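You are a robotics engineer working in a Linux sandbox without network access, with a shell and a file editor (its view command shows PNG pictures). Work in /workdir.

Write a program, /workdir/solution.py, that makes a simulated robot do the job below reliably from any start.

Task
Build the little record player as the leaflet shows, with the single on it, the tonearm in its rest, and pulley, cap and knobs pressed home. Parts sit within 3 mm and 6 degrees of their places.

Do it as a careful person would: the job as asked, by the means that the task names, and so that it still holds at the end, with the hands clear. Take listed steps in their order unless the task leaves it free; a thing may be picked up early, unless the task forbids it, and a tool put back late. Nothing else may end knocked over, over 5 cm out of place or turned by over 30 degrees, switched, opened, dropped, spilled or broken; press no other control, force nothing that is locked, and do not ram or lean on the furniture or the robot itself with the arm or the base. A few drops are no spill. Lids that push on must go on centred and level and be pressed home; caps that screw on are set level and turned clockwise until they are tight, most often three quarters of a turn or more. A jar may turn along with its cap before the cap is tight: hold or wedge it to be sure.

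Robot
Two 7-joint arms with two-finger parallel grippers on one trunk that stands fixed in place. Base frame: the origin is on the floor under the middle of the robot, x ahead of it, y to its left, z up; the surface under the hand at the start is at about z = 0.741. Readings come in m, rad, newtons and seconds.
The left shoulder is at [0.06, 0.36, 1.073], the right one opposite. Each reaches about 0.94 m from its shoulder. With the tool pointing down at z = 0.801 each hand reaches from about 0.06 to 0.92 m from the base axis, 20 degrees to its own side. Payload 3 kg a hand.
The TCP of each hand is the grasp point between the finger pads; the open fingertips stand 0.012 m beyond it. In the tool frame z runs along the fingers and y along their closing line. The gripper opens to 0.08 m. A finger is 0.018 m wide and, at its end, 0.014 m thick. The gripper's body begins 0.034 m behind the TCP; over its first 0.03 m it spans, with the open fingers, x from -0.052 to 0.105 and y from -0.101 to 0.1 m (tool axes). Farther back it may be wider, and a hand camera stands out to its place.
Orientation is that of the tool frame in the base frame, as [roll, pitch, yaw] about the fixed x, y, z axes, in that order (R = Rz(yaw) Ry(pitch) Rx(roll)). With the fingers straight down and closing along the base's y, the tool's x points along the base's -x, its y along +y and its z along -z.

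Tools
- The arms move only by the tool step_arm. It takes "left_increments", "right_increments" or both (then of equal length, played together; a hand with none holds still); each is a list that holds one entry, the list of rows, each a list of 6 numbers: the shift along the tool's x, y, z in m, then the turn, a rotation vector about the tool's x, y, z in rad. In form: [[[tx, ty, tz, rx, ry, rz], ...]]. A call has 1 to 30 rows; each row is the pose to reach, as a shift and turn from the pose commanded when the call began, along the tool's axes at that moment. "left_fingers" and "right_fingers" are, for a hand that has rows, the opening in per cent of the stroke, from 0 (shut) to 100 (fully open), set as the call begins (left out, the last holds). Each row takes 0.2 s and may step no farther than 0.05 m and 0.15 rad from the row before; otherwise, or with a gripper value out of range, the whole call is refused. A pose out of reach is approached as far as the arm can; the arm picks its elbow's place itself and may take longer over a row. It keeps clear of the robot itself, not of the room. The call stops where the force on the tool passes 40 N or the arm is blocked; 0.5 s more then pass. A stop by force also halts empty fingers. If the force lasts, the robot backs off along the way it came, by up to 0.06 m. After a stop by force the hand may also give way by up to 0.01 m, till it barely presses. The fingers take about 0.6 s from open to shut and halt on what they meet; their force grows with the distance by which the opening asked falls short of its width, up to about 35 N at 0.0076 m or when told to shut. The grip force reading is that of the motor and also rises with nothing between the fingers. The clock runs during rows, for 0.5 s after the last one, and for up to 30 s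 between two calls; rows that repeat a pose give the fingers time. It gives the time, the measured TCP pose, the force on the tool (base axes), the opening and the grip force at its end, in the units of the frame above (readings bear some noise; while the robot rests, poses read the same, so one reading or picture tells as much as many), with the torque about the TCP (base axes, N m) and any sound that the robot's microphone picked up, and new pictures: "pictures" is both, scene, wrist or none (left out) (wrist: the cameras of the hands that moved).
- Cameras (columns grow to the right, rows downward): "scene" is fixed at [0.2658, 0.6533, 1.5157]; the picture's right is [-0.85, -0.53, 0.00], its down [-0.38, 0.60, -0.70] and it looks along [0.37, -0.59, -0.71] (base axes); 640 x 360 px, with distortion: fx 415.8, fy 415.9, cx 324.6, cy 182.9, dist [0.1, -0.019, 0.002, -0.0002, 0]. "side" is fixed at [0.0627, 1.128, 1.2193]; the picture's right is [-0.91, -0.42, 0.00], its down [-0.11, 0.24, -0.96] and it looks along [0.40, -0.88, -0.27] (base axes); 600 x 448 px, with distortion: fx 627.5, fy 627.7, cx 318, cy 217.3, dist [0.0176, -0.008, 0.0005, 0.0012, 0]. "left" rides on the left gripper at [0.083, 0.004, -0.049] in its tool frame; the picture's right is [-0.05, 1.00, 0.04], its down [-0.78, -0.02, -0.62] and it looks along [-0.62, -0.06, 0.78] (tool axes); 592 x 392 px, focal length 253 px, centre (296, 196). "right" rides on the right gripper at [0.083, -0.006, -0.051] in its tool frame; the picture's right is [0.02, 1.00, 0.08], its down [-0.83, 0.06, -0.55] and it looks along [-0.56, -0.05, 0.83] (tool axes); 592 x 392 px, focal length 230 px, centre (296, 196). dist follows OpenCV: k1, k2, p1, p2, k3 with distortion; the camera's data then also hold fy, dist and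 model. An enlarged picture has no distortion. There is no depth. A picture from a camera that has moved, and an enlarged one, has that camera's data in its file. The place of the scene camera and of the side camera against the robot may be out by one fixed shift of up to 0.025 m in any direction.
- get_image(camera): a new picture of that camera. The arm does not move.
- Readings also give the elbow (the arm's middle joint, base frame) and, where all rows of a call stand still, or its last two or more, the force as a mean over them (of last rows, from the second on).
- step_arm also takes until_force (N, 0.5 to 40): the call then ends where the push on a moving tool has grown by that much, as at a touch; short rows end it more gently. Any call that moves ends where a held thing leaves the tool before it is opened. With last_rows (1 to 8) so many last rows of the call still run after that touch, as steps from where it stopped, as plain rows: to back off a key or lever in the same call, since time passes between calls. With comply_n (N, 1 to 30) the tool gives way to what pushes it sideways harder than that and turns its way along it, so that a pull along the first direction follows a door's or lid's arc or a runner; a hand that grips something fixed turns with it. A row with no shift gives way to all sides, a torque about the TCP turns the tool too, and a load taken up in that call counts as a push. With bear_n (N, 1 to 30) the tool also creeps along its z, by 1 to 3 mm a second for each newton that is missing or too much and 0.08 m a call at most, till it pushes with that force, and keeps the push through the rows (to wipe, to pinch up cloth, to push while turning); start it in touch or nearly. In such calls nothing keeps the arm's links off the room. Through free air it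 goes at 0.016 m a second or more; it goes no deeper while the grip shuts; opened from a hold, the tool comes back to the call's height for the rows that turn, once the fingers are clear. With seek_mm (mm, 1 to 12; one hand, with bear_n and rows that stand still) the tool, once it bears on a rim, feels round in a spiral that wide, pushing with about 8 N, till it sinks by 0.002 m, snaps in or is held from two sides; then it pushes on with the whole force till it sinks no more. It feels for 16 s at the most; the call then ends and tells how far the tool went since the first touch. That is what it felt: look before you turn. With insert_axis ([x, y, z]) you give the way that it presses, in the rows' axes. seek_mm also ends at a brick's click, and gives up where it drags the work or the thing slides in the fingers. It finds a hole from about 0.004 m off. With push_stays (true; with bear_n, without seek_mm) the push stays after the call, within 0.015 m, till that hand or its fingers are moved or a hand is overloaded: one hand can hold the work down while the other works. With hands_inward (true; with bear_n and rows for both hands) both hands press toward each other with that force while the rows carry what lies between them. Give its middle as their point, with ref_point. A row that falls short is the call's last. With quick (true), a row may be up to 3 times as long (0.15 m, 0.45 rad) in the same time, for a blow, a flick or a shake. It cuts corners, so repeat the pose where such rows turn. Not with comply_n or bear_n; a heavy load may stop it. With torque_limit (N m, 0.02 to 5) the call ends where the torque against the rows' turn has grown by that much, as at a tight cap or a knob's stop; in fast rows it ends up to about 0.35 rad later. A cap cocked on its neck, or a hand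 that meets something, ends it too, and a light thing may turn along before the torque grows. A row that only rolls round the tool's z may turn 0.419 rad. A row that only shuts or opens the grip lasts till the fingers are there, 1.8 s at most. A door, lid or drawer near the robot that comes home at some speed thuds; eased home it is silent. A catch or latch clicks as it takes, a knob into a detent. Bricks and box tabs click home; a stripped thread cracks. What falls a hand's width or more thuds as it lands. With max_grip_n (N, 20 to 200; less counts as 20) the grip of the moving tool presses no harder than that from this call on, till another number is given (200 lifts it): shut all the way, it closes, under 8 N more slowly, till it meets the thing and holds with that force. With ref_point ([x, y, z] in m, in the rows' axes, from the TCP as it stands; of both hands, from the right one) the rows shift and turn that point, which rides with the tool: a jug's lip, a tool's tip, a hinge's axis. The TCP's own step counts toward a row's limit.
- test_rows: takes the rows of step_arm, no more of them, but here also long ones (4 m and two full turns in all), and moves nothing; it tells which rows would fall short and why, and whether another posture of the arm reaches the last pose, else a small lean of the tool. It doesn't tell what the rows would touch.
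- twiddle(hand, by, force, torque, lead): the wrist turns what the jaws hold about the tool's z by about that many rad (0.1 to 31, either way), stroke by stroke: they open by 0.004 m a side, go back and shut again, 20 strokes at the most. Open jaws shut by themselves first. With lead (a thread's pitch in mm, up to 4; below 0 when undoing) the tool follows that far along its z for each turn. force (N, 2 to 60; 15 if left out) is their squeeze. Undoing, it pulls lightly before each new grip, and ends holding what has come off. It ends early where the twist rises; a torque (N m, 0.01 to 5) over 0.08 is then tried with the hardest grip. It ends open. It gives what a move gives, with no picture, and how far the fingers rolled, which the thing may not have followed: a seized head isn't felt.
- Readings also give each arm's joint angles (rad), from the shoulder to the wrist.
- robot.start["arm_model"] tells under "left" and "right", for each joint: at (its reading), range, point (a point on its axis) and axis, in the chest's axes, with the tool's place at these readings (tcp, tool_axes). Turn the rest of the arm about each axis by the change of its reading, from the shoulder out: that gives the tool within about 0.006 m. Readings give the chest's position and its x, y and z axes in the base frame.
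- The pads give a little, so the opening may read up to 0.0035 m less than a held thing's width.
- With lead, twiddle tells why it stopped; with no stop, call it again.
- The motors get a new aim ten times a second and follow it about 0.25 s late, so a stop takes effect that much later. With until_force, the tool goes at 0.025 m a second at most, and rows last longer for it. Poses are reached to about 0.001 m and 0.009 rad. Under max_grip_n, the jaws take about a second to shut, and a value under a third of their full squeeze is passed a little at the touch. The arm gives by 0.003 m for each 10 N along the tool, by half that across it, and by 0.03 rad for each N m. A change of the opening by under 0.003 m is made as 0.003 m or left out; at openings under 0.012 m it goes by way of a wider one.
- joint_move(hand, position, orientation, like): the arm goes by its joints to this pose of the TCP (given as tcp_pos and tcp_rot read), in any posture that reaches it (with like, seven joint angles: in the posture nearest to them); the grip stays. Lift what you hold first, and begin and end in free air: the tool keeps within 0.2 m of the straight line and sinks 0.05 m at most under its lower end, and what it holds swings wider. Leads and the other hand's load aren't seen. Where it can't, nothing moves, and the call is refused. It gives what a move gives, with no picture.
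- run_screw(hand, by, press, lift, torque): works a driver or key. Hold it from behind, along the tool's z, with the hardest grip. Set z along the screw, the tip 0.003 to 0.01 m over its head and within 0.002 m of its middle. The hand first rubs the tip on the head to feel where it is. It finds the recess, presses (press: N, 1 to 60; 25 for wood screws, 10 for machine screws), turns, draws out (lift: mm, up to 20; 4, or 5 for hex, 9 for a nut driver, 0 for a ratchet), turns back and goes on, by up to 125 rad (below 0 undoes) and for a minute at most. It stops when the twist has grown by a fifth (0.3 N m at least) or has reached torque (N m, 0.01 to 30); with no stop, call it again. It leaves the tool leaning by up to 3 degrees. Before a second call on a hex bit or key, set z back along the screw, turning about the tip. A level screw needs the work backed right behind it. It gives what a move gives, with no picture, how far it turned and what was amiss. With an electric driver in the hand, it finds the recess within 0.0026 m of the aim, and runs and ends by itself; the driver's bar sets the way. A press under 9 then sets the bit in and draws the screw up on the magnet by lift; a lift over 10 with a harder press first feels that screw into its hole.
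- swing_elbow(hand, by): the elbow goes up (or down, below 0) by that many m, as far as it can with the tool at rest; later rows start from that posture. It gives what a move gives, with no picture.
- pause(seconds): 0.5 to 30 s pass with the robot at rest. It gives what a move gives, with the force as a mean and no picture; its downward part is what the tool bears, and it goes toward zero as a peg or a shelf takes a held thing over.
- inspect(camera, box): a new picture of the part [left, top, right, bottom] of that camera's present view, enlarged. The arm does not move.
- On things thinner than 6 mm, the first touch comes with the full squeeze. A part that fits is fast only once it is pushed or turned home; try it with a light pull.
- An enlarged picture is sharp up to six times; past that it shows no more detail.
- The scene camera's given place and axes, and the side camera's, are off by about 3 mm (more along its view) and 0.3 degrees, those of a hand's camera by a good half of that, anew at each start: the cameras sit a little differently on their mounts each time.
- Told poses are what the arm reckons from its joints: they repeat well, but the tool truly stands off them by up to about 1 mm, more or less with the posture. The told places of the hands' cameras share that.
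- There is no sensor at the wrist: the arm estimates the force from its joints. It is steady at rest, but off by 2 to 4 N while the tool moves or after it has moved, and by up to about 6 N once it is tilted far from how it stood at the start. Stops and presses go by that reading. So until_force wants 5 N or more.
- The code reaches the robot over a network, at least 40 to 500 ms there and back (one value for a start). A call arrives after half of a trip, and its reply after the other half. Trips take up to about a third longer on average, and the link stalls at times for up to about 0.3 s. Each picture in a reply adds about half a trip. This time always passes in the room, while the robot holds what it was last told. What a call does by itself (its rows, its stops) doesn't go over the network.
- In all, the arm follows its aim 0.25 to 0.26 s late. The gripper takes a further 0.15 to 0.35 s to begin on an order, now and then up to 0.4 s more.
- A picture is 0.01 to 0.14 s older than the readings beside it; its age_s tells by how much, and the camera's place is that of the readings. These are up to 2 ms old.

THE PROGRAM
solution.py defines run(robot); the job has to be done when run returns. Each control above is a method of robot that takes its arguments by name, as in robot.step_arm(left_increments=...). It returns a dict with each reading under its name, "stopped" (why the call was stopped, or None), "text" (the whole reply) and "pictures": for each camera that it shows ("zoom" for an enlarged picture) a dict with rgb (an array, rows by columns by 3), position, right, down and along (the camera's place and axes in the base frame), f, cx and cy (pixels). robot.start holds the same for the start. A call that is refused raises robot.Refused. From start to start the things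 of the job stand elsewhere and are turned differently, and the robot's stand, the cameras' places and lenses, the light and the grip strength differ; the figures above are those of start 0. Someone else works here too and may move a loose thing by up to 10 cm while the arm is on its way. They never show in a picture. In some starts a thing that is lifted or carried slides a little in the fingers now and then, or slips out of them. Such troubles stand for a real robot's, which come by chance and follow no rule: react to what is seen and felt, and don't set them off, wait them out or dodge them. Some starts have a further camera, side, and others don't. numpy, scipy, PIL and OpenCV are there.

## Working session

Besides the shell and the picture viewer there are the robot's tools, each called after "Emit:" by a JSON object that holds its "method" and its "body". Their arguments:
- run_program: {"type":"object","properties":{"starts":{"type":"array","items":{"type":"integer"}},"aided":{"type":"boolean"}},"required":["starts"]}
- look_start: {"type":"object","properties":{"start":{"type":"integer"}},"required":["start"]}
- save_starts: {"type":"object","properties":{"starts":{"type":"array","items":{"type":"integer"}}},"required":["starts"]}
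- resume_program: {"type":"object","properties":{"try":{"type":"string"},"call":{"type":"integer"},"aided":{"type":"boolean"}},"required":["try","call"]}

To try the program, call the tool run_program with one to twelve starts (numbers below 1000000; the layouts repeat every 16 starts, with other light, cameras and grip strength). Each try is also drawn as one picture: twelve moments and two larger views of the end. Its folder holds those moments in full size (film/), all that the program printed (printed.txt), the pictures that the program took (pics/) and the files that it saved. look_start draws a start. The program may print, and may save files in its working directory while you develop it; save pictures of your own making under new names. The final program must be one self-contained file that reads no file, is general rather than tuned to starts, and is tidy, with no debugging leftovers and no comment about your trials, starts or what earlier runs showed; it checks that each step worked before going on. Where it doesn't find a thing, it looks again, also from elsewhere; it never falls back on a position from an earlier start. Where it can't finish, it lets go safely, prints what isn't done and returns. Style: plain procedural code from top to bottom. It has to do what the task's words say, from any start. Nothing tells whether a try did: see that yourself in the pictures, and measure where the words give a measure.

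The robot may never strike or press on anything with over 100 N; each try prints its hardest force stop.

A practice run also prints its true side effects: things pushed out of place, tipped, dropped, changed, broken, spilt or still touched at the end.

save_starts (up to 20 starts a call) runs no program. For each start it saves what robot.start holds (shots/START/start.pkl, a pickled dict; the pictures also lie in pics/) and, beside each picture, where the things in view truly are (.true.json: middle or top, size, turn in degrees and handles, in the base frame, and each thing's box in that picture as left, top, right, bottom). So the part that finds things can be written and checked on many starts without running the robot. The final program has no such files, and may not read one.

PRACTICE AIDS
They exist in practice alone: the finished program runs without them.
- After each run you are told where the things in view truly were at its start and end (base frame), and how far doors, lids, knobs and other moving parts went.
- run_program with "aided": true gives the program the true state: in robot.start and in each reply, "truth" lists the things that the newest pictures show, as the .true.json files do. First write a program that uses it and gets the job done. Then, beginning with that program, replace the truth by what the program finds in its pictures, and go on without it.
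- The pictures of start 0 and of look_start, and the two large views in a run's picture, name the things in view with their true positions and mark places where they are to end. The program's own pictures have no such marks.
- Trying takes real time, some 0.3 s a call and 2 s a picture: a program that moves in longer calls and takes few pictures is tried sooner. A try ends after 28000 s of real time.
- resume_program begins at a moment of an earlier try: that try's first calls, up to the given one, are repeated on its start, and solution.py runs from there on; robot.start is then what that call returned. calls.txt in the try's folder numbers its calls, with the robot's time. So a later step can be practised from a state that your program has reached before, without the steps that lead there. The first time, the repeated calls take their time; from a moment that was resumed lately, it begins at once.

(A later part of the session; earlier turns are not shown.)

```bash
cd /workdir && wc -l src/*.py dev/*.py && cat src/10_shapes.py src/20_map.py
```

```text
   225 src/10_shapes.py
    46 src/20_map.py
   190 src/30_vision.py
   182 src/40_arms.py
    83 src/50_camera.py
   312 src/60_find.py
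   159 src/70_plan.py
   150 src/80_handle.py
    81 src/85_single.py
    86 src/90_job.py
    36 dev/ba0.py
    47 dev/base0.py
     8 dev/build.py
    11 dev/data.py
    13 dev/ed.py
    32 dev/ev.py
    51 dev/hooks.py
    19 dev/m0.py
    33 dev/meas1.py
    51 dev/meas2.py
    20 dev/meas3.py
    14 dev/mont.py
    33 dev/off.py
    38 dev/pads.py
    28 dev/rep.py
    11 dev/short.py
    19 dev/t_arm.py
    18 dev/t_big.py
    34 dev/t_blob.py
    22 dev/t_cal.py
    20 dev/t_col.py
    37 dev/t_id.py
    15 dev/t_patch.py
    15 dev/t_pins.py
    32 dev/t_small.py
   162 dev/v0.py
    27 dev/x_err.py
  2360 total
"""Builds the record player in the leaflet's order.

Every part is found by laying its outline over pictures from the hand cameras. It is then gripped,
measured again in the fingers, lowered onto its pin by feel and looked at in its seat.
Outlines are in the kit's nominal millimetres; all else is in metres, with poses as 4 x 4 frames.
"""
import itertools

import cv2
import numpy as np
from scipy.optimize import least_squares
from scipy.spatial.transform import Rotation

UP = np.array([0.0, 0.0, 1.0])
SIDES = {'left': 1, 'right': -1}

# What has been measured so far in this run: readings, cameras, the kit's scale and where things are.
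WORLD = {}


# ---------------------------------------------------------------- frames

def first(items):
    return items[0]


def unit(vector):
    return vector / (np.linalg.norm(vector, axis=-1, keepdims=True) + 1e-12)


def wrapped(angle):
    return (angle + np.pi) % (2 * np.pi) - np.pi


def circling(count, span=2 * np.pi):
    return np.arange(count) * span / count


def turn(vector):
    return cv2.Rodrigues(np.array(vector, float))[0]


def yawed(angle):
    return turn(UP * angle)


def frame(place=(0, 0, 0), axes=np.eye(3)):
    pose = np.eye(4)
    pose[:3, :3], pose[:3, 3] = axes, place
    return pose


def shifted(pose, by):
    return frame(pose[:3, 3] + by, pose[:3, :3])


def placed(pose, points):
    return np.asarray(points) @ pose[:3, :3].T + pose[:3, 3]


def relative(base, pose):
    return np.linalg.solve(base, pose)


def apart(one, other):
    """Distance between two poses, seen from above."""
    return np.linalg.norm(one[:2, 3] - other[:2, 3])


def tilt(pose):
    return np.arccos(np.clip(pose[2, 2], -1, 1))


def heading(pose):
    return np.arctan2(-pose[0, 1], pose[1, 1])


def pointing(yaw, lean=0.0):
    """Tool axes with the fingers down; at yaw 0 the camera looks ahead, and a lean over 0 raises it."""
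    return yawed(yaw) @ np.diag([-1.0, 1.0, -1.0]) @ turn([0, lean, 0])


# ---------------------------------------------------------------- the kit

def circle(radius, z, at=(0, 0)):
    return [('circle', (*at, z), radius)]


def lathe(outline, bore=(), at=(0, 0)):
    """A turned body from the (radius, height) points of its outside and of its bore."""
    items = []
    for sort, points in (('cone', outline), ('hole', bore)):
        items += [('circle', (*at, z), r) for r, z in points]
        items += [(sort, (*at, z0), (*at, z1), r0, r1) for (r0, z0), (r1, z1) in zip(points, points[1:]) if z1 > z0]
    return items


def pin(at, radius, height, tip, collar=None):
    foot = [(collar[0], 0), collar, (radius, collar[1])] if collar else [(radius, 0)]
    return lathe(foot + [(radius, height - tip), (radius - tip, height)], at=at)


def polygon(points):
    return [('line', a, b) for a, b in zip(points, points[1:] + points[:1])]


def rectangle(x0, y0, x1, y1, z):
    return polygon([(x0, y0, z), (x1, y0, z), (x1, y1, z), (x0, y1, z)])


def prism(profile, y0, y1):
    near, far = ([(x, y, z) for x, z in profile] for y in (y0, y1))
    return polygon(near) + polygon(far) + [('line', a, b) for a, b in zip(near, far)]


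def block(x0, y0, z0, x1, y1, z1):
    return [('box', (x0, y0, z0), (x1, y1, z1))] + prism([(x0, z0), (x1, z0), (x1, z1), (x0, z1)], y0, y1)


def repeated(items, count):
    return [(sort, *(yawed(angle) @ p for p in points)) for angle in circling(count) for sort, *points in items]


def along(a, b, gap):
    count = int(np.clip(round(np.linalg.norm(b - a) / gap), 1, 60))
    return a + np.outer((np.arange(count) + 0.5) / count, b - a), np.tile(unit(b - a), (count, 1))


def around(count):
    return np.c_[np.cos(circling(count)), np.sin(circling(count)), np.zeros(count)]


def shape(items, gap=1.5):
    """Edge points with their tangents, the solids that hide them, and convex lumps for the height map."""
    strokes, solids, lumps = [], [], []
    for sort, *data in items:
        data = [np.asarray(d, float) for d in data]
        if sort == 'circle':
            ring = around(int(np.clip(6.3 * data[1] / gap, 8, 120)))
            strokes.append((data[0] + data[1] * ring, np.cross(UP, ring)))
        if sort == 'line':
            strokes.append(along(*data, gap))
        if sort in ('cone', 'hole', 'box'):
            solids.append((sort, *data))
        if sort == 'cone':
            ring = around(16) if data[0][2] != data[1][2] else around(16)[:, [0, 2, 1]]
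            lumps.append(np.vstack([data[0] + data[2] * ring, data[1] + data[3] * ring]))
        if sort == 'box':
            lumps.append(np.array(list(itertools.product(*zip(*data)))))
        if sort == 'lump':
            lumps.append(np.array(data))
    points, tangents = map(np.vstack, zip(*strokes))
    return {'points': points, 'tangents': tangents, 'solids': solids, 'lumps': lumps, 'gap': gap}


def leaflet(half):
    """A page that leans back from the middle of its foot, with steps under it for the height map."""
    return shape(polygon([(-half, 120, 165), (-half, 0, 0), (half, 0, 0), (half, 120, 165)])[:3]
                 + [('lump', *itertools.product((-half - 12, half + 12), (10 * k - 10, 230), [14 * k + 14])) for k in range(22)], 4)


LEAFLETS = {f'leaflet {half}': leaflet(half) for half in range(190, 260, 6)}

# The board carries the stands of the tonearm and the single.
SHAPES = {
    **LEAFLETS,
    'board': shape(rectangle(-410, -165, 410, 165, 0) + rectangle(-406, -161, 406, 161, 0)
                   + [('box', (-410, -165, -10), (410, 165, 0)), ('box', (-61, -134, 0), (-53, -106, 17))]
                   + pin((35, -120), 2.5, 21, 0.5, (9.5, 13)) + pin((290, 55), 18, 42, 2, (30, 35)), 6),
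    'plinth': shape(rectangle(-140, -105, 140, 105, 0) + [('box', (-145, -110, -46), (145, 110, 0))]
                    + circle(25, 0, (-40, 0)) + pin((-40, 0), 3.5, 39.6, 1.9) + pin((105.4, 65.5), 3, 53, 1.2)
                    + pin((31.6, 71.8), 2.5, 21, 1, (6, 8)) + pin((54.7, 75), 2, 14, 0.9, (4.7, 3))
                    + pin((52.3, -86), 3, 12.8, 1.2, (5.8, 2.2)) + pin((-120, -86), 3, 12.8, 1.2, (5.8, 2.2))
                    + block(93.1, -34.2, 0, 117.6, -15.5, 7.2) + rectangle(95.9, -31.3, 114.8, -18.3, 7.2)),
    'ring': shape(lathe([(12, -3.6), (12, 3.5), (11.6, 4)], [(3.85, -3.2), (3.85, 3), (4.85, 4)])),
    'pulley': shape(lathe([(6.45, -9.5), (7.05, -8.9), (7.05, 8.9), (6.45, 9.5)], [(3.1, -9.5), (2.1, -8.5), (2.1, 2.5)])
                    + circle(7, 2.5)),
    'idler': shape(lathe([(15, -4.6), (15, 4.4), (14.6, 5)], [(2.85, -5), (2.85, 3.8), (4.05, 5)]) + circle(10.5, 5.1)),
    'platter': shape(circle(84.6, 8) + circle(83.3, 8) + circle(76.9, 8) + circle(75.4, 8)
                     + lathe([(15.7, -8), (15.7, 8)], [(3.9, -8), (3.9, 8)])
                     + repeated(rectangle(15, -6, 75, 6, -2)[::2], 3)
                     + repeated([('lump', (15, -6, -2), (75, -6, -2), (75, 6, -2), (15, 6, -2))], 3)
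                     + repeated([('lump', (75, -10, 8), (85, -11, -8), (85, 11, -8), (75, 10, 8))], 24), 3),
    'adaptor': shape(lathe([(18.7, -6.5), (18.7, 2.5), (15.5, 6.5)], [(3.85, -6.5), (3.85, 6.5)])),
    'single': shape(lathe([(87.4, -1), (87.4, 1)], [(19.15, -1), (19.15, 1)]) + circle(45.1, 1.1), 3),
    'rest': shape(prism([(-9, -20), (9, -20), (9, 20), (6.8, 20), (4, 16), (4, 13), (-4, 13), (-4, 16), (-6.8, 20),
                         (-9, 20)], -6, 6)
                  + [('box', (-9, -6, -20), (9, 6, 13))]
                  + [('box', (x0, -6, 13), (x1, 6, z)) for x0, x1, z in
                     ((-9, -4, 16), (-9, -5.4, 18), (-9, -6.8, 20), (4, 9, 16), (5.4, 9, 18), (6.8, 9, 20))]),
    'pillar': shape(lathe([(10.55, -15), (11, -14.5), (11, 14.5), (10.55, 15)],
                          [(4.35, -15), (3.35, -14), (3.35, 14), (4.35, 15)])),
    'tonearm': shape(lathe([(9.85, -6.8), (9.85, 6.8)], [(3.3, -6.8), (3.3, 6.8)])
                     + lathe([(9.55, -3.2), (9.55, 3.2), (2.5, 3.2), (2.5, 14), (1.5, 15.1)], at=(0, 33))
                     + [('cone', (0, -127, 0), (0, -9.5, 0), 3.3, 3.3), ('cone', (0, 9.5, 0), (0, 24, 0), 3.3, 3.3)]
                     + block(-7.5, -155, -0.4, 7.5, -126.8, 3) + rectangle(7.5, -146.3, 19.5, -142.5, 3.2)[:3]),
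    'cap': shape(lathe([(8, -7.7), (8, 4.9), (5, 8)], [(4.2, -7.7), (3.1, -6.8), (3.1, 2)]) + circle(8, 3)),
    'weight': shape(lathe([(8.6, -7), (9.05, -6.5), (9.05, 6.5), (8.6, 7)], [(3.8, -7), (2.8, -6), (2.8, 6), (3.8, 7)])),
    'knob': shape(lathe([(10.9, -8), (10.9, 7), (10, 8)], [(4.2, -8), (3.1, -7), (3.1, 3)]) + circle(7.8, 8.25)),
}

# Per part: width between the fingers, low and high end of the band to grip, its foot, and the top of what it goes on.
SIZES = {
    'ring': (24, -4, 4, -4, 39.6), 'pulley': (14, -9.5, 9.5, -9.5, 14), 'idler': (30, -5, 5, -5, 21),
    'platter': (31.4, -1.5, 8, -8, 39.6), 'adaptor': (37.4, -6.5, 2.5, -6.5, 39.6), 'single': (0, -1, 1, -1, 39.6),
    'rest': (12, -20, 13, -20, 8), 'pillar': (22, -15, 15, -15, 53), 'tonearm': (19.5, -6.8, 6.8, -6.8, 53),
    'cap': (16, -8, 5, -8, 53), 'weight': (18, -7, 7, -7, 52), 'knob': (22, -8, 7, -8, 12.8),
}

# The leaflet's order, with each part's middle in the plinth's frame.
STEPS = [('ring', (-40, 0, 4)), ('pulley', (54.7, 75, 12.8)), ('idler', (31.6, 71.8, 13.5)), ('platter', (-40, 0, 16)),
         ('adaptor', (-40, 0, 30.5)), ('single', (-40, 0, 25)), ('rest', (105.4, -24.8, 20)), ('pillar', (105.4, 65.5, 15)),
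         ('tonearm', (105.4, 65.5, 37)), ('cap', (105.4, 65.5, 52.3)), ('weight', (105.4, 98.7, 46.5)),
         ('knob', (-120, -86, 10.2)), ('knob', (52.3, -86, 10.2))]
PRESSED = ('pulley', 'cap', 'knob')
EITHER_WAY_UP = ('ring', 'pillar', 'weight')

# Small parts' colours against the grey felt: ranges of log brightness, log red to green and log green to blue.
COLOURS = {
    'ring': [(0.1, 1.5), (-0.2, 0.2), (-0.15, 0.2)], 'pulley': [(-0.3, 1.0), (-0.05, 0.45), (0.3, 1.3)],
    'idler': [(-1.5, 0.1), (-0.2, 0.2), (-0.2, 0.2)], 'adaptor': [(0.1, 1.3), (-0.05, 0.5), (0.45, 2.0)],
    'rest': [(-0.6, 0.7), (0.6, 2.0), (-0.3, 1.2)], 'pillar': [(-2.0, -0.25), (-0.2, 0.25), (-0.2, 0.3)],
    'cap': [(-0.6, 0.7), (-0.4, 0.25), (-0.2, 0.2)], 'weight': [(-0.3, 1.2), (-0.05, 0.5), (0.15, 1.5)],
    'knob': [(0.0, 1.3), (-0.1, 0.3), (0.1, 0.9)],
}


# ---------------------------------------------------------------- height map

MAP_CORNER, MAP_CELL, MAP_SIZE = np.array([0.0, -0.9]), 0.0015, (800, 1200)


def cells(points):
    index = np.rint((points[..., :2] - MAP_CORNER) / MAP_CELL).astype(np.int32)
    return np.clip(index, 0, np.array(MAP_SIZE, np.int32) - 1)


def height_at(heights, points):
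    index = cells(points)
    return heights[index[..., 0], index[..., 1]]


def lumps(kind, pose):
    return [placed(pose, WORLD['scale'] * lump) for lump in SHAPES[kind]['lumps']]


def height_map(*left_out):
    """The top of whatever is known to stand at each spot of the table."""
    heights = np.full(MAP_SIZE, WORLD['table'], np.float32)
    standing = [thing for thing in WORLD['things'] if all(thing is not other for other in left_out)]
    for lump in sorted((lump for t in standing for lump in lumps(t['kind'], t['pose'])), key=lambda p: p[:, 2].max()):
        cv2.fillConvexPoly(heights, cv2.convexHull(cells(lump)[:, ::-1].copy()), float(lump[:, 2].max()))
    return heights


def widened(heights, margin):
    size = 2 * round(margin / MAP_CELL) + 1
    return cv2.dilate(heights, cv2.getStructuringElement(cv2.MORPH_ELLIPSE, (size, size)))


def sunk(heights, points):
    """How far the deepest of these points lies under the map; below 0 they are all clear of it."""
    return (height_at(heights, points) - points[..., 2]).max()


def the(kind):
    return next(thing for thing in WORLD['things'] if thing['kind'] == kind)


def extent(thing):
    return placed(thing['pose'], WORLD['scale'] * SHAPES[thing['kind']]['points'])
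```

```bash
cd /workdir && cat src/40_arms.py src/70_plan.py
```

```text
# ---------------------------------------------------------------- arms

def lattice(xs, ys, zs):
    return np.array(list(itertools.product(xs, ys, zs)), float)


# Sections of a finger in the tool's frame (mm): z, half width, and inner and outer face from the pad's face.
FINGER = np.array([(-35, 10.5, 10, 26), (-24, 10.5, 10, 26), (-7.5, 9, 8, 14.5), (-6.5, 9, 0, 14.5), (8, 9, 0, 14.5),
                   (12, 6, 0, 14.5)])

# The rest of the hand, a little enlarged: its body, the box behind it, the camera and the wrist.
HAND = np.vstack([lattice(range(-21, 22, 7), range(-105, 106, 7), [-31]), lattice([-33, 33], range(-105, 106, 7), [-50]),
                  lattice(range(-55, -26, 7), range(-21, 22, 7), [-40]), lattice([78, 85, 92], range(-35, 36, 7), [-41]),
                  lattice([108], range(-35, 36, 7), [-62]), 130 * around(36) - 165 * UP,
                  150 * around(36) - 205 * UP]) / 1000


def finger_points(width, levels, across):
    sections = np.stack([np.interp(levels, FINGER[:, 0], column) for column in FINGER.T], 1)
    one = np.vstack([lattice(np.linspace(-half, half, across), 500 * width + np.linspace(inner, outer, across), [z])
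                     for z, half, inner, outer in sections]) / 1000
    return one, one * [1, -1, 1]


def hand_points(width):
    return np.vstack([*finger_points(width, [12, 10, 8, 3, -2, -7, -12, -18, -24], 4), HAND])


def tool(hand):
    now = WORLD['now']
    return frame(now[f'{hand}_tcp_pos'], Rotation.from_euler('xyz', now[f'{hand}_tcp_rot']).as_matrix())


def opening(hand):
    return WORLD['now'][f'{hand}_gripper_width']


def empty(hand):
    return opening(hand) < 0.004


def difference(start, end):
    """The shift and turn from one pose to another, along the first one's axes."""
    change = relative(start, end)
    return np.r_[change[:3, 3], Rotation.from_matrix(change[:3, :3]).as_rotvec()]


def near(one, other, shift, angle):
    change = difference(one, other)
    return np.linalg.norm(change[:3]) < shift and np.linalg.norm(change[3:]) < angle


def blend(start, end, share):
    change = share * difference(start, end)
    return start @ frame(change[:3], turn(change[3:]))


def bearing(hand, place):
    return np.arctan2(*(place - WORLD['shoulder'][hand])[1::-1])


def spare_reach(hand, pose):
    """How far a tool pose is from the ends of the arm's stretch and of the wrist's bend and roll."""
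    arm = pose[:3, 3] - 0.207 * pose[:3, 2] - WORLD['shoulder'][hand]
    x, y, _ = arm @ pose[:3, :3]
    wrist = arm - 0.088 * pose[:3, :3] @ unit(np.array([x, y, 0]))
    span, outward = np.linalg.norm(wrist), unit(wrist * [1, 1, 0])
    forearm = np.arccos(np.clip((span ** 2 + 0.0476) / (0.786 * span), -1, 1)) + 0.21 - np.arcsin(wrist[2] / span)
    bend = np.arctan2(-pose[2, 2], pose[:3, 2] @ outward) - forearm
    sideways = abs(np.cross(outward, pose[:3, 2])[2])
    roll = abs(wrapped(np.arctan2(-y, -x) + SIDES[hand] * np.pi / 4)) + np.arctan2(sideways, 0.6 + max(bend, 0))
    return min(0.719 - span, span - 0.22, 0.1 * (2.8 - roll), 0.1 * (bend + 0.45))


def strain(hand, *poses):
    """A cost that is 0 well within reach and prohibitive beyond it, or where this hand has fallen short before."""
    spare = min(spare_reach(hand, pose) for pose in poses)
    missed = any(who == hand and apart(pose, miss) < 0.04 and near(pose, miss, 0.08, 0.3)
                 for who, miss in WORLD['misses'] for pose in poses)
    return 100 * (spare < 0.003 or missed) + 40 * max(0.04 - spare, 0)


def aim(hand):
    """The pose that a hand was last told to take; its joints stick a little short of it."""
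    return WORLD['aim'][hand]


def follow(robot, paths, step=0.04, width=None, **options):
    """Takes hands along paths of equally many poses; tells whether they got to the end unhindered."""
    rows = {hand: [aim(hand)] for hand in paths}
    for poses in zip(*paths.values()):
        changes = np.array([difference(row[-1], pose) for row, pose in zip(rows.values(), poses)])
        count = 1 + int((np.linalg.norm(changes.reshape(-1, 2, 3), axis=2) / [step, 0.125]).max())
        for row, pose in zip(rows.values(), poses):
            row += [blend(row[-1], pose, (k + 1) / count) for k in range(count)]
    for done in range(1, min(map(len, rows.values())), 28):
        part = {hand: row[done:done + 28] for hand, row in rows.items()}
        for hand, poses in part.items():
            options[f'{hand}_increments'] = [[difference(aim(hand), pose).round(6).tolist() for pose in poses]]
            if width is not None:
                options[f'{hand}_fingers'] = float(min(width / 0.0008, 100))
        WORLD['now'] = robot.step_arm(**options)
        WORLD['snapped'] |= 'heard: snap' in WORLD['now']['text']
        dev_reply(part)  #D
        free = not WORLD['now']['stopped'] and all(near(tool(hand), part[hand][-1], 0.008, 0.022) for hand in paths)
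        for hand, poses in part.items():
            WORLD['aim'][hand] = blend(poses[-1], tool(hand), 0.15 if free and 'bear_n' not in options else 1)
        if not free:
            return False
    return True


def set_fingers(robot, hand, width):
    follow(robot, {hand: [aim(hand)] * 2}, width=width, max_grip_n=30)


def parked(hand):
    place = WORLD['shoulder'][hand] + yawed(0.5 * SIDES[hand]) @ [0.42, 0, 0.02]
    return frame(place, pointing(0.5 * SIDES[hand]))


def route(hand, goal):
    """A way round the shoulder, as low as the things on the table allow, that keeps the wrist within its roll."""
    start, shoulder, held = aim(hand), WORLD['shoulder'][hand], WORLD['held']
    ends, leans = [], []
    for pose in (start, goal):
        middle = bearing(hand, pose[:3, 3]) - SIDES[hand] * np.pi / 4
        yaw = middle + wrapped(heading(pose) - middle)
        ends.append((np.linalg.norm(pose[:2, 3] - shoulder[:2]), bearing(hand, pose[:3, 3]), pose[2, 3], yaw))
        leans.append(frame(axes=yawed(-yaw) @ pose[:3, :3]))
    count = 4 + 3 * int(max(apart(start, goal) / 0.03, abs(ends[1][3] - ends[0][3]) / 0.11))
    poses = [frame(shoulder + yawed(angle) @ [out, 0, z - shoulder[2]], yawed(yaw)) @ blend(*leans, k / (count - 1))
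             for k, (out, angle, z, yaw) in enumerate(np.linspace(*ends, count))]
    points = [hand_points(opening(hand))] + (lumps(held['kind'], held['grip']) if held else [])
    heights = np.maximum(widened(height_map(held), 0.015), WORLD['table'] + 0.04)
    lifts = np.array([max(sunk(heights, placed(pose, np.vstack(points))) + 0.014, 0) for pose in poses])
    ramps = 0.012 * np.maximum(np.abs(np.subtract.outer(range(count), range(count))) - 3, 0)
    return [shifted(pose, UP * lift) for pose, lift in zip(poses, (lifts - ramps).max(1))][::3] + [goal]


def tangled(hand):
    """Whether an arm's elbow has wandered far round, where its joints run out of room."""
    angles = WORLD['now'][f'{hand}_joint angles']
    return max(abs(angles[0]) - 0.7, abs(angles[2])) > 1.1


def untangle(robot, hand):
    """Parks an arm in the posture that it began in."""
    log('UNTANGLE', hand, WORLD['now'][hand + '_joint angles'])  #D
    goal = parked(hand)
    follow(robot, {hand: [shifted(aim(hand), max((goal - aim(hand))[2, 3], 0) * UP)]})
    follow(robot, {hand: route(hand, goal)})
    if tool(hand)[2, 3] < goal[2, 3] - 0.08:
        return
    try:
        WORLD['now'] = robot.joint_move(hand=hand, position=goal[:3, 3].tolist(),
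                                        orientation=Rotation.from_matrix(goal[:3, :3]).as_euler('xyz').tolist(),
                                        like=[float(angle) for angle in robot.start[f'{hand}_joint angles']])
    except robot.Refused:
        log('REFUSED')  #D
        return
    log('untangled', WORLD['now'][hand + '_joint angles'], tool(hand))  #D
    WORLD['aim'][hand] = tool(hand)


def travel(robot, hand, goal, alone=True):
    """Takes a hand to a pose in free air, with the other one out of its way; tells whether it got there."""
    for other in SIDES:
        if alone and other != hand and not near(tool(other), parked(other), 0.05, 3.2):
            travel(robot, other, parked(other), False)
    for again in (False, True):
        if again or tangled(hand):
            untangle(robot, hand)
        if follow(robot, {hand: route(hand, goal)}) and near(tool(hand), goal, 0.005, 0.022):
            return True
        if WORLD['held'] and empty(hand):
            return False
        log('MISS', hand, 'goal', goal, 'at', tool(hand), 'spare', spare_reach(hand, goal), WORLD['now'][hand + '_joint angles'])  #D
    WORLD['misses'].append((hand, goal))
    return False


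# ---------------------------------------------------------------- choosing grips

def sizes(thing):
    return WORLD['scale'] * np.array(SIZES[thing['kind']])


def seat_of(thing):
    return the('plinth')['pose'] @ frame(WORLD['scale'] * np.array(thing['seat']))


def room(thing):
    """The height map without a thing, as it is and with two margins."""
    heights = height_map(thing)
    return [heights, widened(heights, 0.003), widened(heights, 0.009)]


def crowding(maps, points):
    """A cost for a hand that comes close to other things, prohibitive where it would meet them."""
    depths = np.array([sunk(heights, points) for heights in maps])
    return np.clip(depths / 0.002, 0, 1) @ [40, 3, 1] + 2000 * max(depths[0], 0)


def leaning(pose):
    return np.pi - tilt(pose)


def closing_lines(thing):
    """The directions along which the fingers can close on a part, each with its width there."""
    (x, y, z), width = thing['pose'][:3, :3].T, sizes(thing)[0]
    if thing['kind'] == 'tonearm':
        lines = [(x, width)]
    elif thing['kind'] == 'rest':
        lines = [(line, size) for line, size in ((y, width), (x, 1.5 * width)) if abs(line[2]) < 0.72]
    elif abs(z[2]) > 0.97:
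        lines = [(unit(np.cross(z, way)), width) for way in around(24)[:12]]
    else:
        lines = [(unit(np.cross(z, UP)), width)] + [(z, -2 * sizes(thing)[3])] * int(abs(z[2]) < 0.2)
    return [(side * line, size) for line, size in lines for side in (1, -1)]


def grips(thing, maps):
    """Ways to take a part, as (cost, hand, tool pose, opening to come down with)."""
    pose, (_, low, high, _, _) = thing['pose'], sizes(thing)
    band = placed(pose, np.outer(np.arange(low, high, 0.0005), UP))
    if pose[2, 2] > 0.97:
        slides = np.unique(np.maximum(high + np.array([-0.002, 0.001, 0.004, 0.006]), low + 0.013))
    else:
        slides = np.unique(np.maximum(low + np.array([0.008, 0.012, 0.015, 0.018]), 0))
    ways = []
    for line, width in closing_lines(thing):
        ahead = unit(np.cross(line, np.cross(line, UP)))
        level = np.c_[np.cross(line, ahead), line, ahead]
        square = np.arctan2(*(-pose[:3, 2] @ level)[::2])
        leans = square + np.array([0, -0.3, 0.3, 0.6]) if pose[2, 2] > 0.97 else np.arange(-0.56, 0.85, 0.08)
        for gap in (0.014, 0.007):
            points = hand_points(width + gap)
            for lean, slide in itertools.product(leans, slides if abs(line @ pose[:3, 2]) < 0.5 else [0]):
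                goal = frame(placed(pose, slide * UP), level @ turn([0, lean, 0]))
                goal = shifted(goal, UP * np.clip(sunk(maps[0], placed(goal, points)) + 0.001, 0, 0.014))
                x, _, z = 1000 * placed(np.linalg.inv(goal), band).T
                contact = 0.5 * np.sum((abs(x) < 7.5) & (z > -6.5) & (z < 11) & (abs(x) + z < 17))
                if contact >= 2.5:
                    cost = crowding(maps, placed(goal, points)) + 20 / contact + 2 * leaning(goal) + 0.01 / gap
                    ways += [(cost + strain(hand, goal, shifted(goal, 0.04 * UP)), hand, goal, width + gap) for hand in SIDES]
    return ways


def seatings(thing, hand, grip, maps):
    """Tool poses that put a part, held at grip in the tool's frame, into its seat, as (cost, pose)."""
    seat, points, ways = seat_of(thing), hand_points(sizes(thing)[0] + 0.008), []
    inward = unit(the('plinth')['pose'][:3, 3] - seat[:3, 3])
    for angle in circling({'tonearm': 1, 'rest': 2}.get(thing['kind'], 24)):
        goal = seat @ frame(axes=yawed(angle)) @ np.linalg.inv(grip)
        if leaning(goal) < 0.5:
            ways.append((strain(hand, goal, shifted(goal, 0.05 * UP)) + crowding(maps, placed(goal, points))
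                         + 6 * leaning(goal) + 0.2 * (1 + goal[:3, 0] @ inward), goal))
    return ways


def free_spots(thing, heights):
    """Open, flat spots on the felt or the plinth from which a hand can take a part to its seat, as (cost, place)."""
    seat, spots = seat_of(thing)[:3, 3], []
    need = np.linalg.norm(extent(thing) - thing['pose'][:3, 3], axis=1).max() + 0.012
    for base in (the('board')['pose'], the('plinth')['pose']):
        flat = np.abs(heights - base[2, 3]) < 0.001
        clear = cv2.distanceTransform(flat.astype(np.uint8), cv2.DIST_L2, 5) * MAP_CELL
        for spot in placed(base, lattice(np.arange(-0.36, 0.37, 0.015), np.arange(-0.15, 0.16, 0.015), [0])):
            if height_at(clear, spot) > min(need, 0.05):
                onward = min(strain(hand, *(frame(p, pointing(bearing(hand, p))) for p in (spot, seat))) for hand in SIDES)
                way = np.linalg.norm(spot - seat) + np.linalg.norm(spot - thing['pose'][:3, 3])
                spots.append((onward + 2 * way + 60 * max(need + 0.025 - height_at(clear, spot), 0), spot))
    chosen = []
    for cost, spot in sorted(spots, key=lambda item: item[0]):
        if len(chosen) < 8 and all(np.linalg.norm(spot - other) > 0.07 for _, other in chosen):
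            chosen.append((cost, spot))
    return chosen


def settling(thing):
    """The tilt from which a part that is let go still rights itself, with a margin."""
    return 0.5 * np.arctan2(sizes(thing)[0], -2 * sizes(thing)[3])


def stopovers(thing, hand, grip, maps, spots):
    """Tool poses that set a held part down for a new grip, upright if possible and else on its side."""
    width, _, _, foot, _ = sizes(thing)
    points, body, ways = hand_points(max(width, -2 * foot) + 0.008), np.vstack(lumps(thing['kind'], grip)), []
    leans = np.arange(-0.8, 0.81, 0.04)
    tilts = np.array([tilt(frame(axes=pointing(0, lean)) @ grip) for lean in leans])
    choices = {(leans[k], 8 + 6 * tilts[k]) for limit in (0.5, 0.65, 0.81)
               for k in [np.argmin(tilts + 9 * (abs(leans) > limit))] if tilts[k] < settling(thing)}
    if not choices:
        k = np.argmin(abs(tilts - np.pi / 2) + 0.1 * abs(leans) + 9 * (leans < -0.5))
        choices = {(leans[k], 16 + 20 * abs(tilts[k] - np.pi / 2))}
    for (lean, base), (extra, spot), yaw in itertools.product(choices, spots, circling(12)):
        goal = frame(spot - pointing(yaw, lean) @ grip[:3, 3], pointing(yaw, lean))
        goal = shifted(goal, UP * (spot[2] - placed(goal, body)[:, 2].min()))
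        cost = base + extra + strain(hand, goal) + crowding(maps, placed(goal, points))
        cost += 30 * (sunk(maps[0], extent({**thing, 'pose': goal @ grip})) > 0.003)
        if base >= 16:
            following = frame(spot + 0.016 * UP, pointing(np.arctan2(*(goal @ grip)[1::-1, 2]), 0.7))
            cost += crowding(maps, placed(following, points)) + min(strain(other, following) for other in SIDES)
        ways.append((cost, goal))
    return ways


def cheapest(ways, start):
    return min([(cost + 0.3 * np.linalg.norm(difference(start, goal)[3:]), goal) for cost, goal in ways]
               + [(np.inf, start)], key=first)


def destination(thing, hand, start, grip, maps, spots, may_seat=True):
    """Where best to take a part from the tool pose start, as (cost, tool pose, whether that is its seat)."""
    direct = (*cheapest(seatings(thing, hand, grip, maps) if may_seat else [], start), True)
    if direct[0] < 9:
        return direct
    return min(direct, (*cheapest(stopovers(thing, hand, grip, maps, spots), start), False), key=first)


def choose_grip(thing):
    """The grip that is best together with what has to follow it, as (hand, tool pose, opening), or None."""
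    maps, ways = room(thing), []
    spots = free_spots(thing, maps[0])
    for cost, hand, goal, width in grips(thing, maps):
        cost += 0.1 * abs(heading(goal))
        cost += sum(3 * (goal[:3, 1] @ other[:3, 1]) ** 4 for other in thing['tried'] if apart(goal, other) < 0.01)
        askew = leaning(relative(goal, thing['pose']))
        ways.append((cost + 8 * (askew > 0.5) + 8 * (askew > 0.8 + settling(thing)), cost, hand, goal, width))
    best, chosen = 45, None
    for least, cost, hand, goal, width in sorted(ways, key=first)[:250]:
        if least > best - 0.5:
            break
        cost += destination(thing, hand, goal, relative(goal, thing['pose']), maps, spots)[0]
        if cost < best:
            best, chosen = cost, (hand, goal, width)
    log('grip', thing['kind'], best, *(chosen or ()))  #D
    return chosen
```

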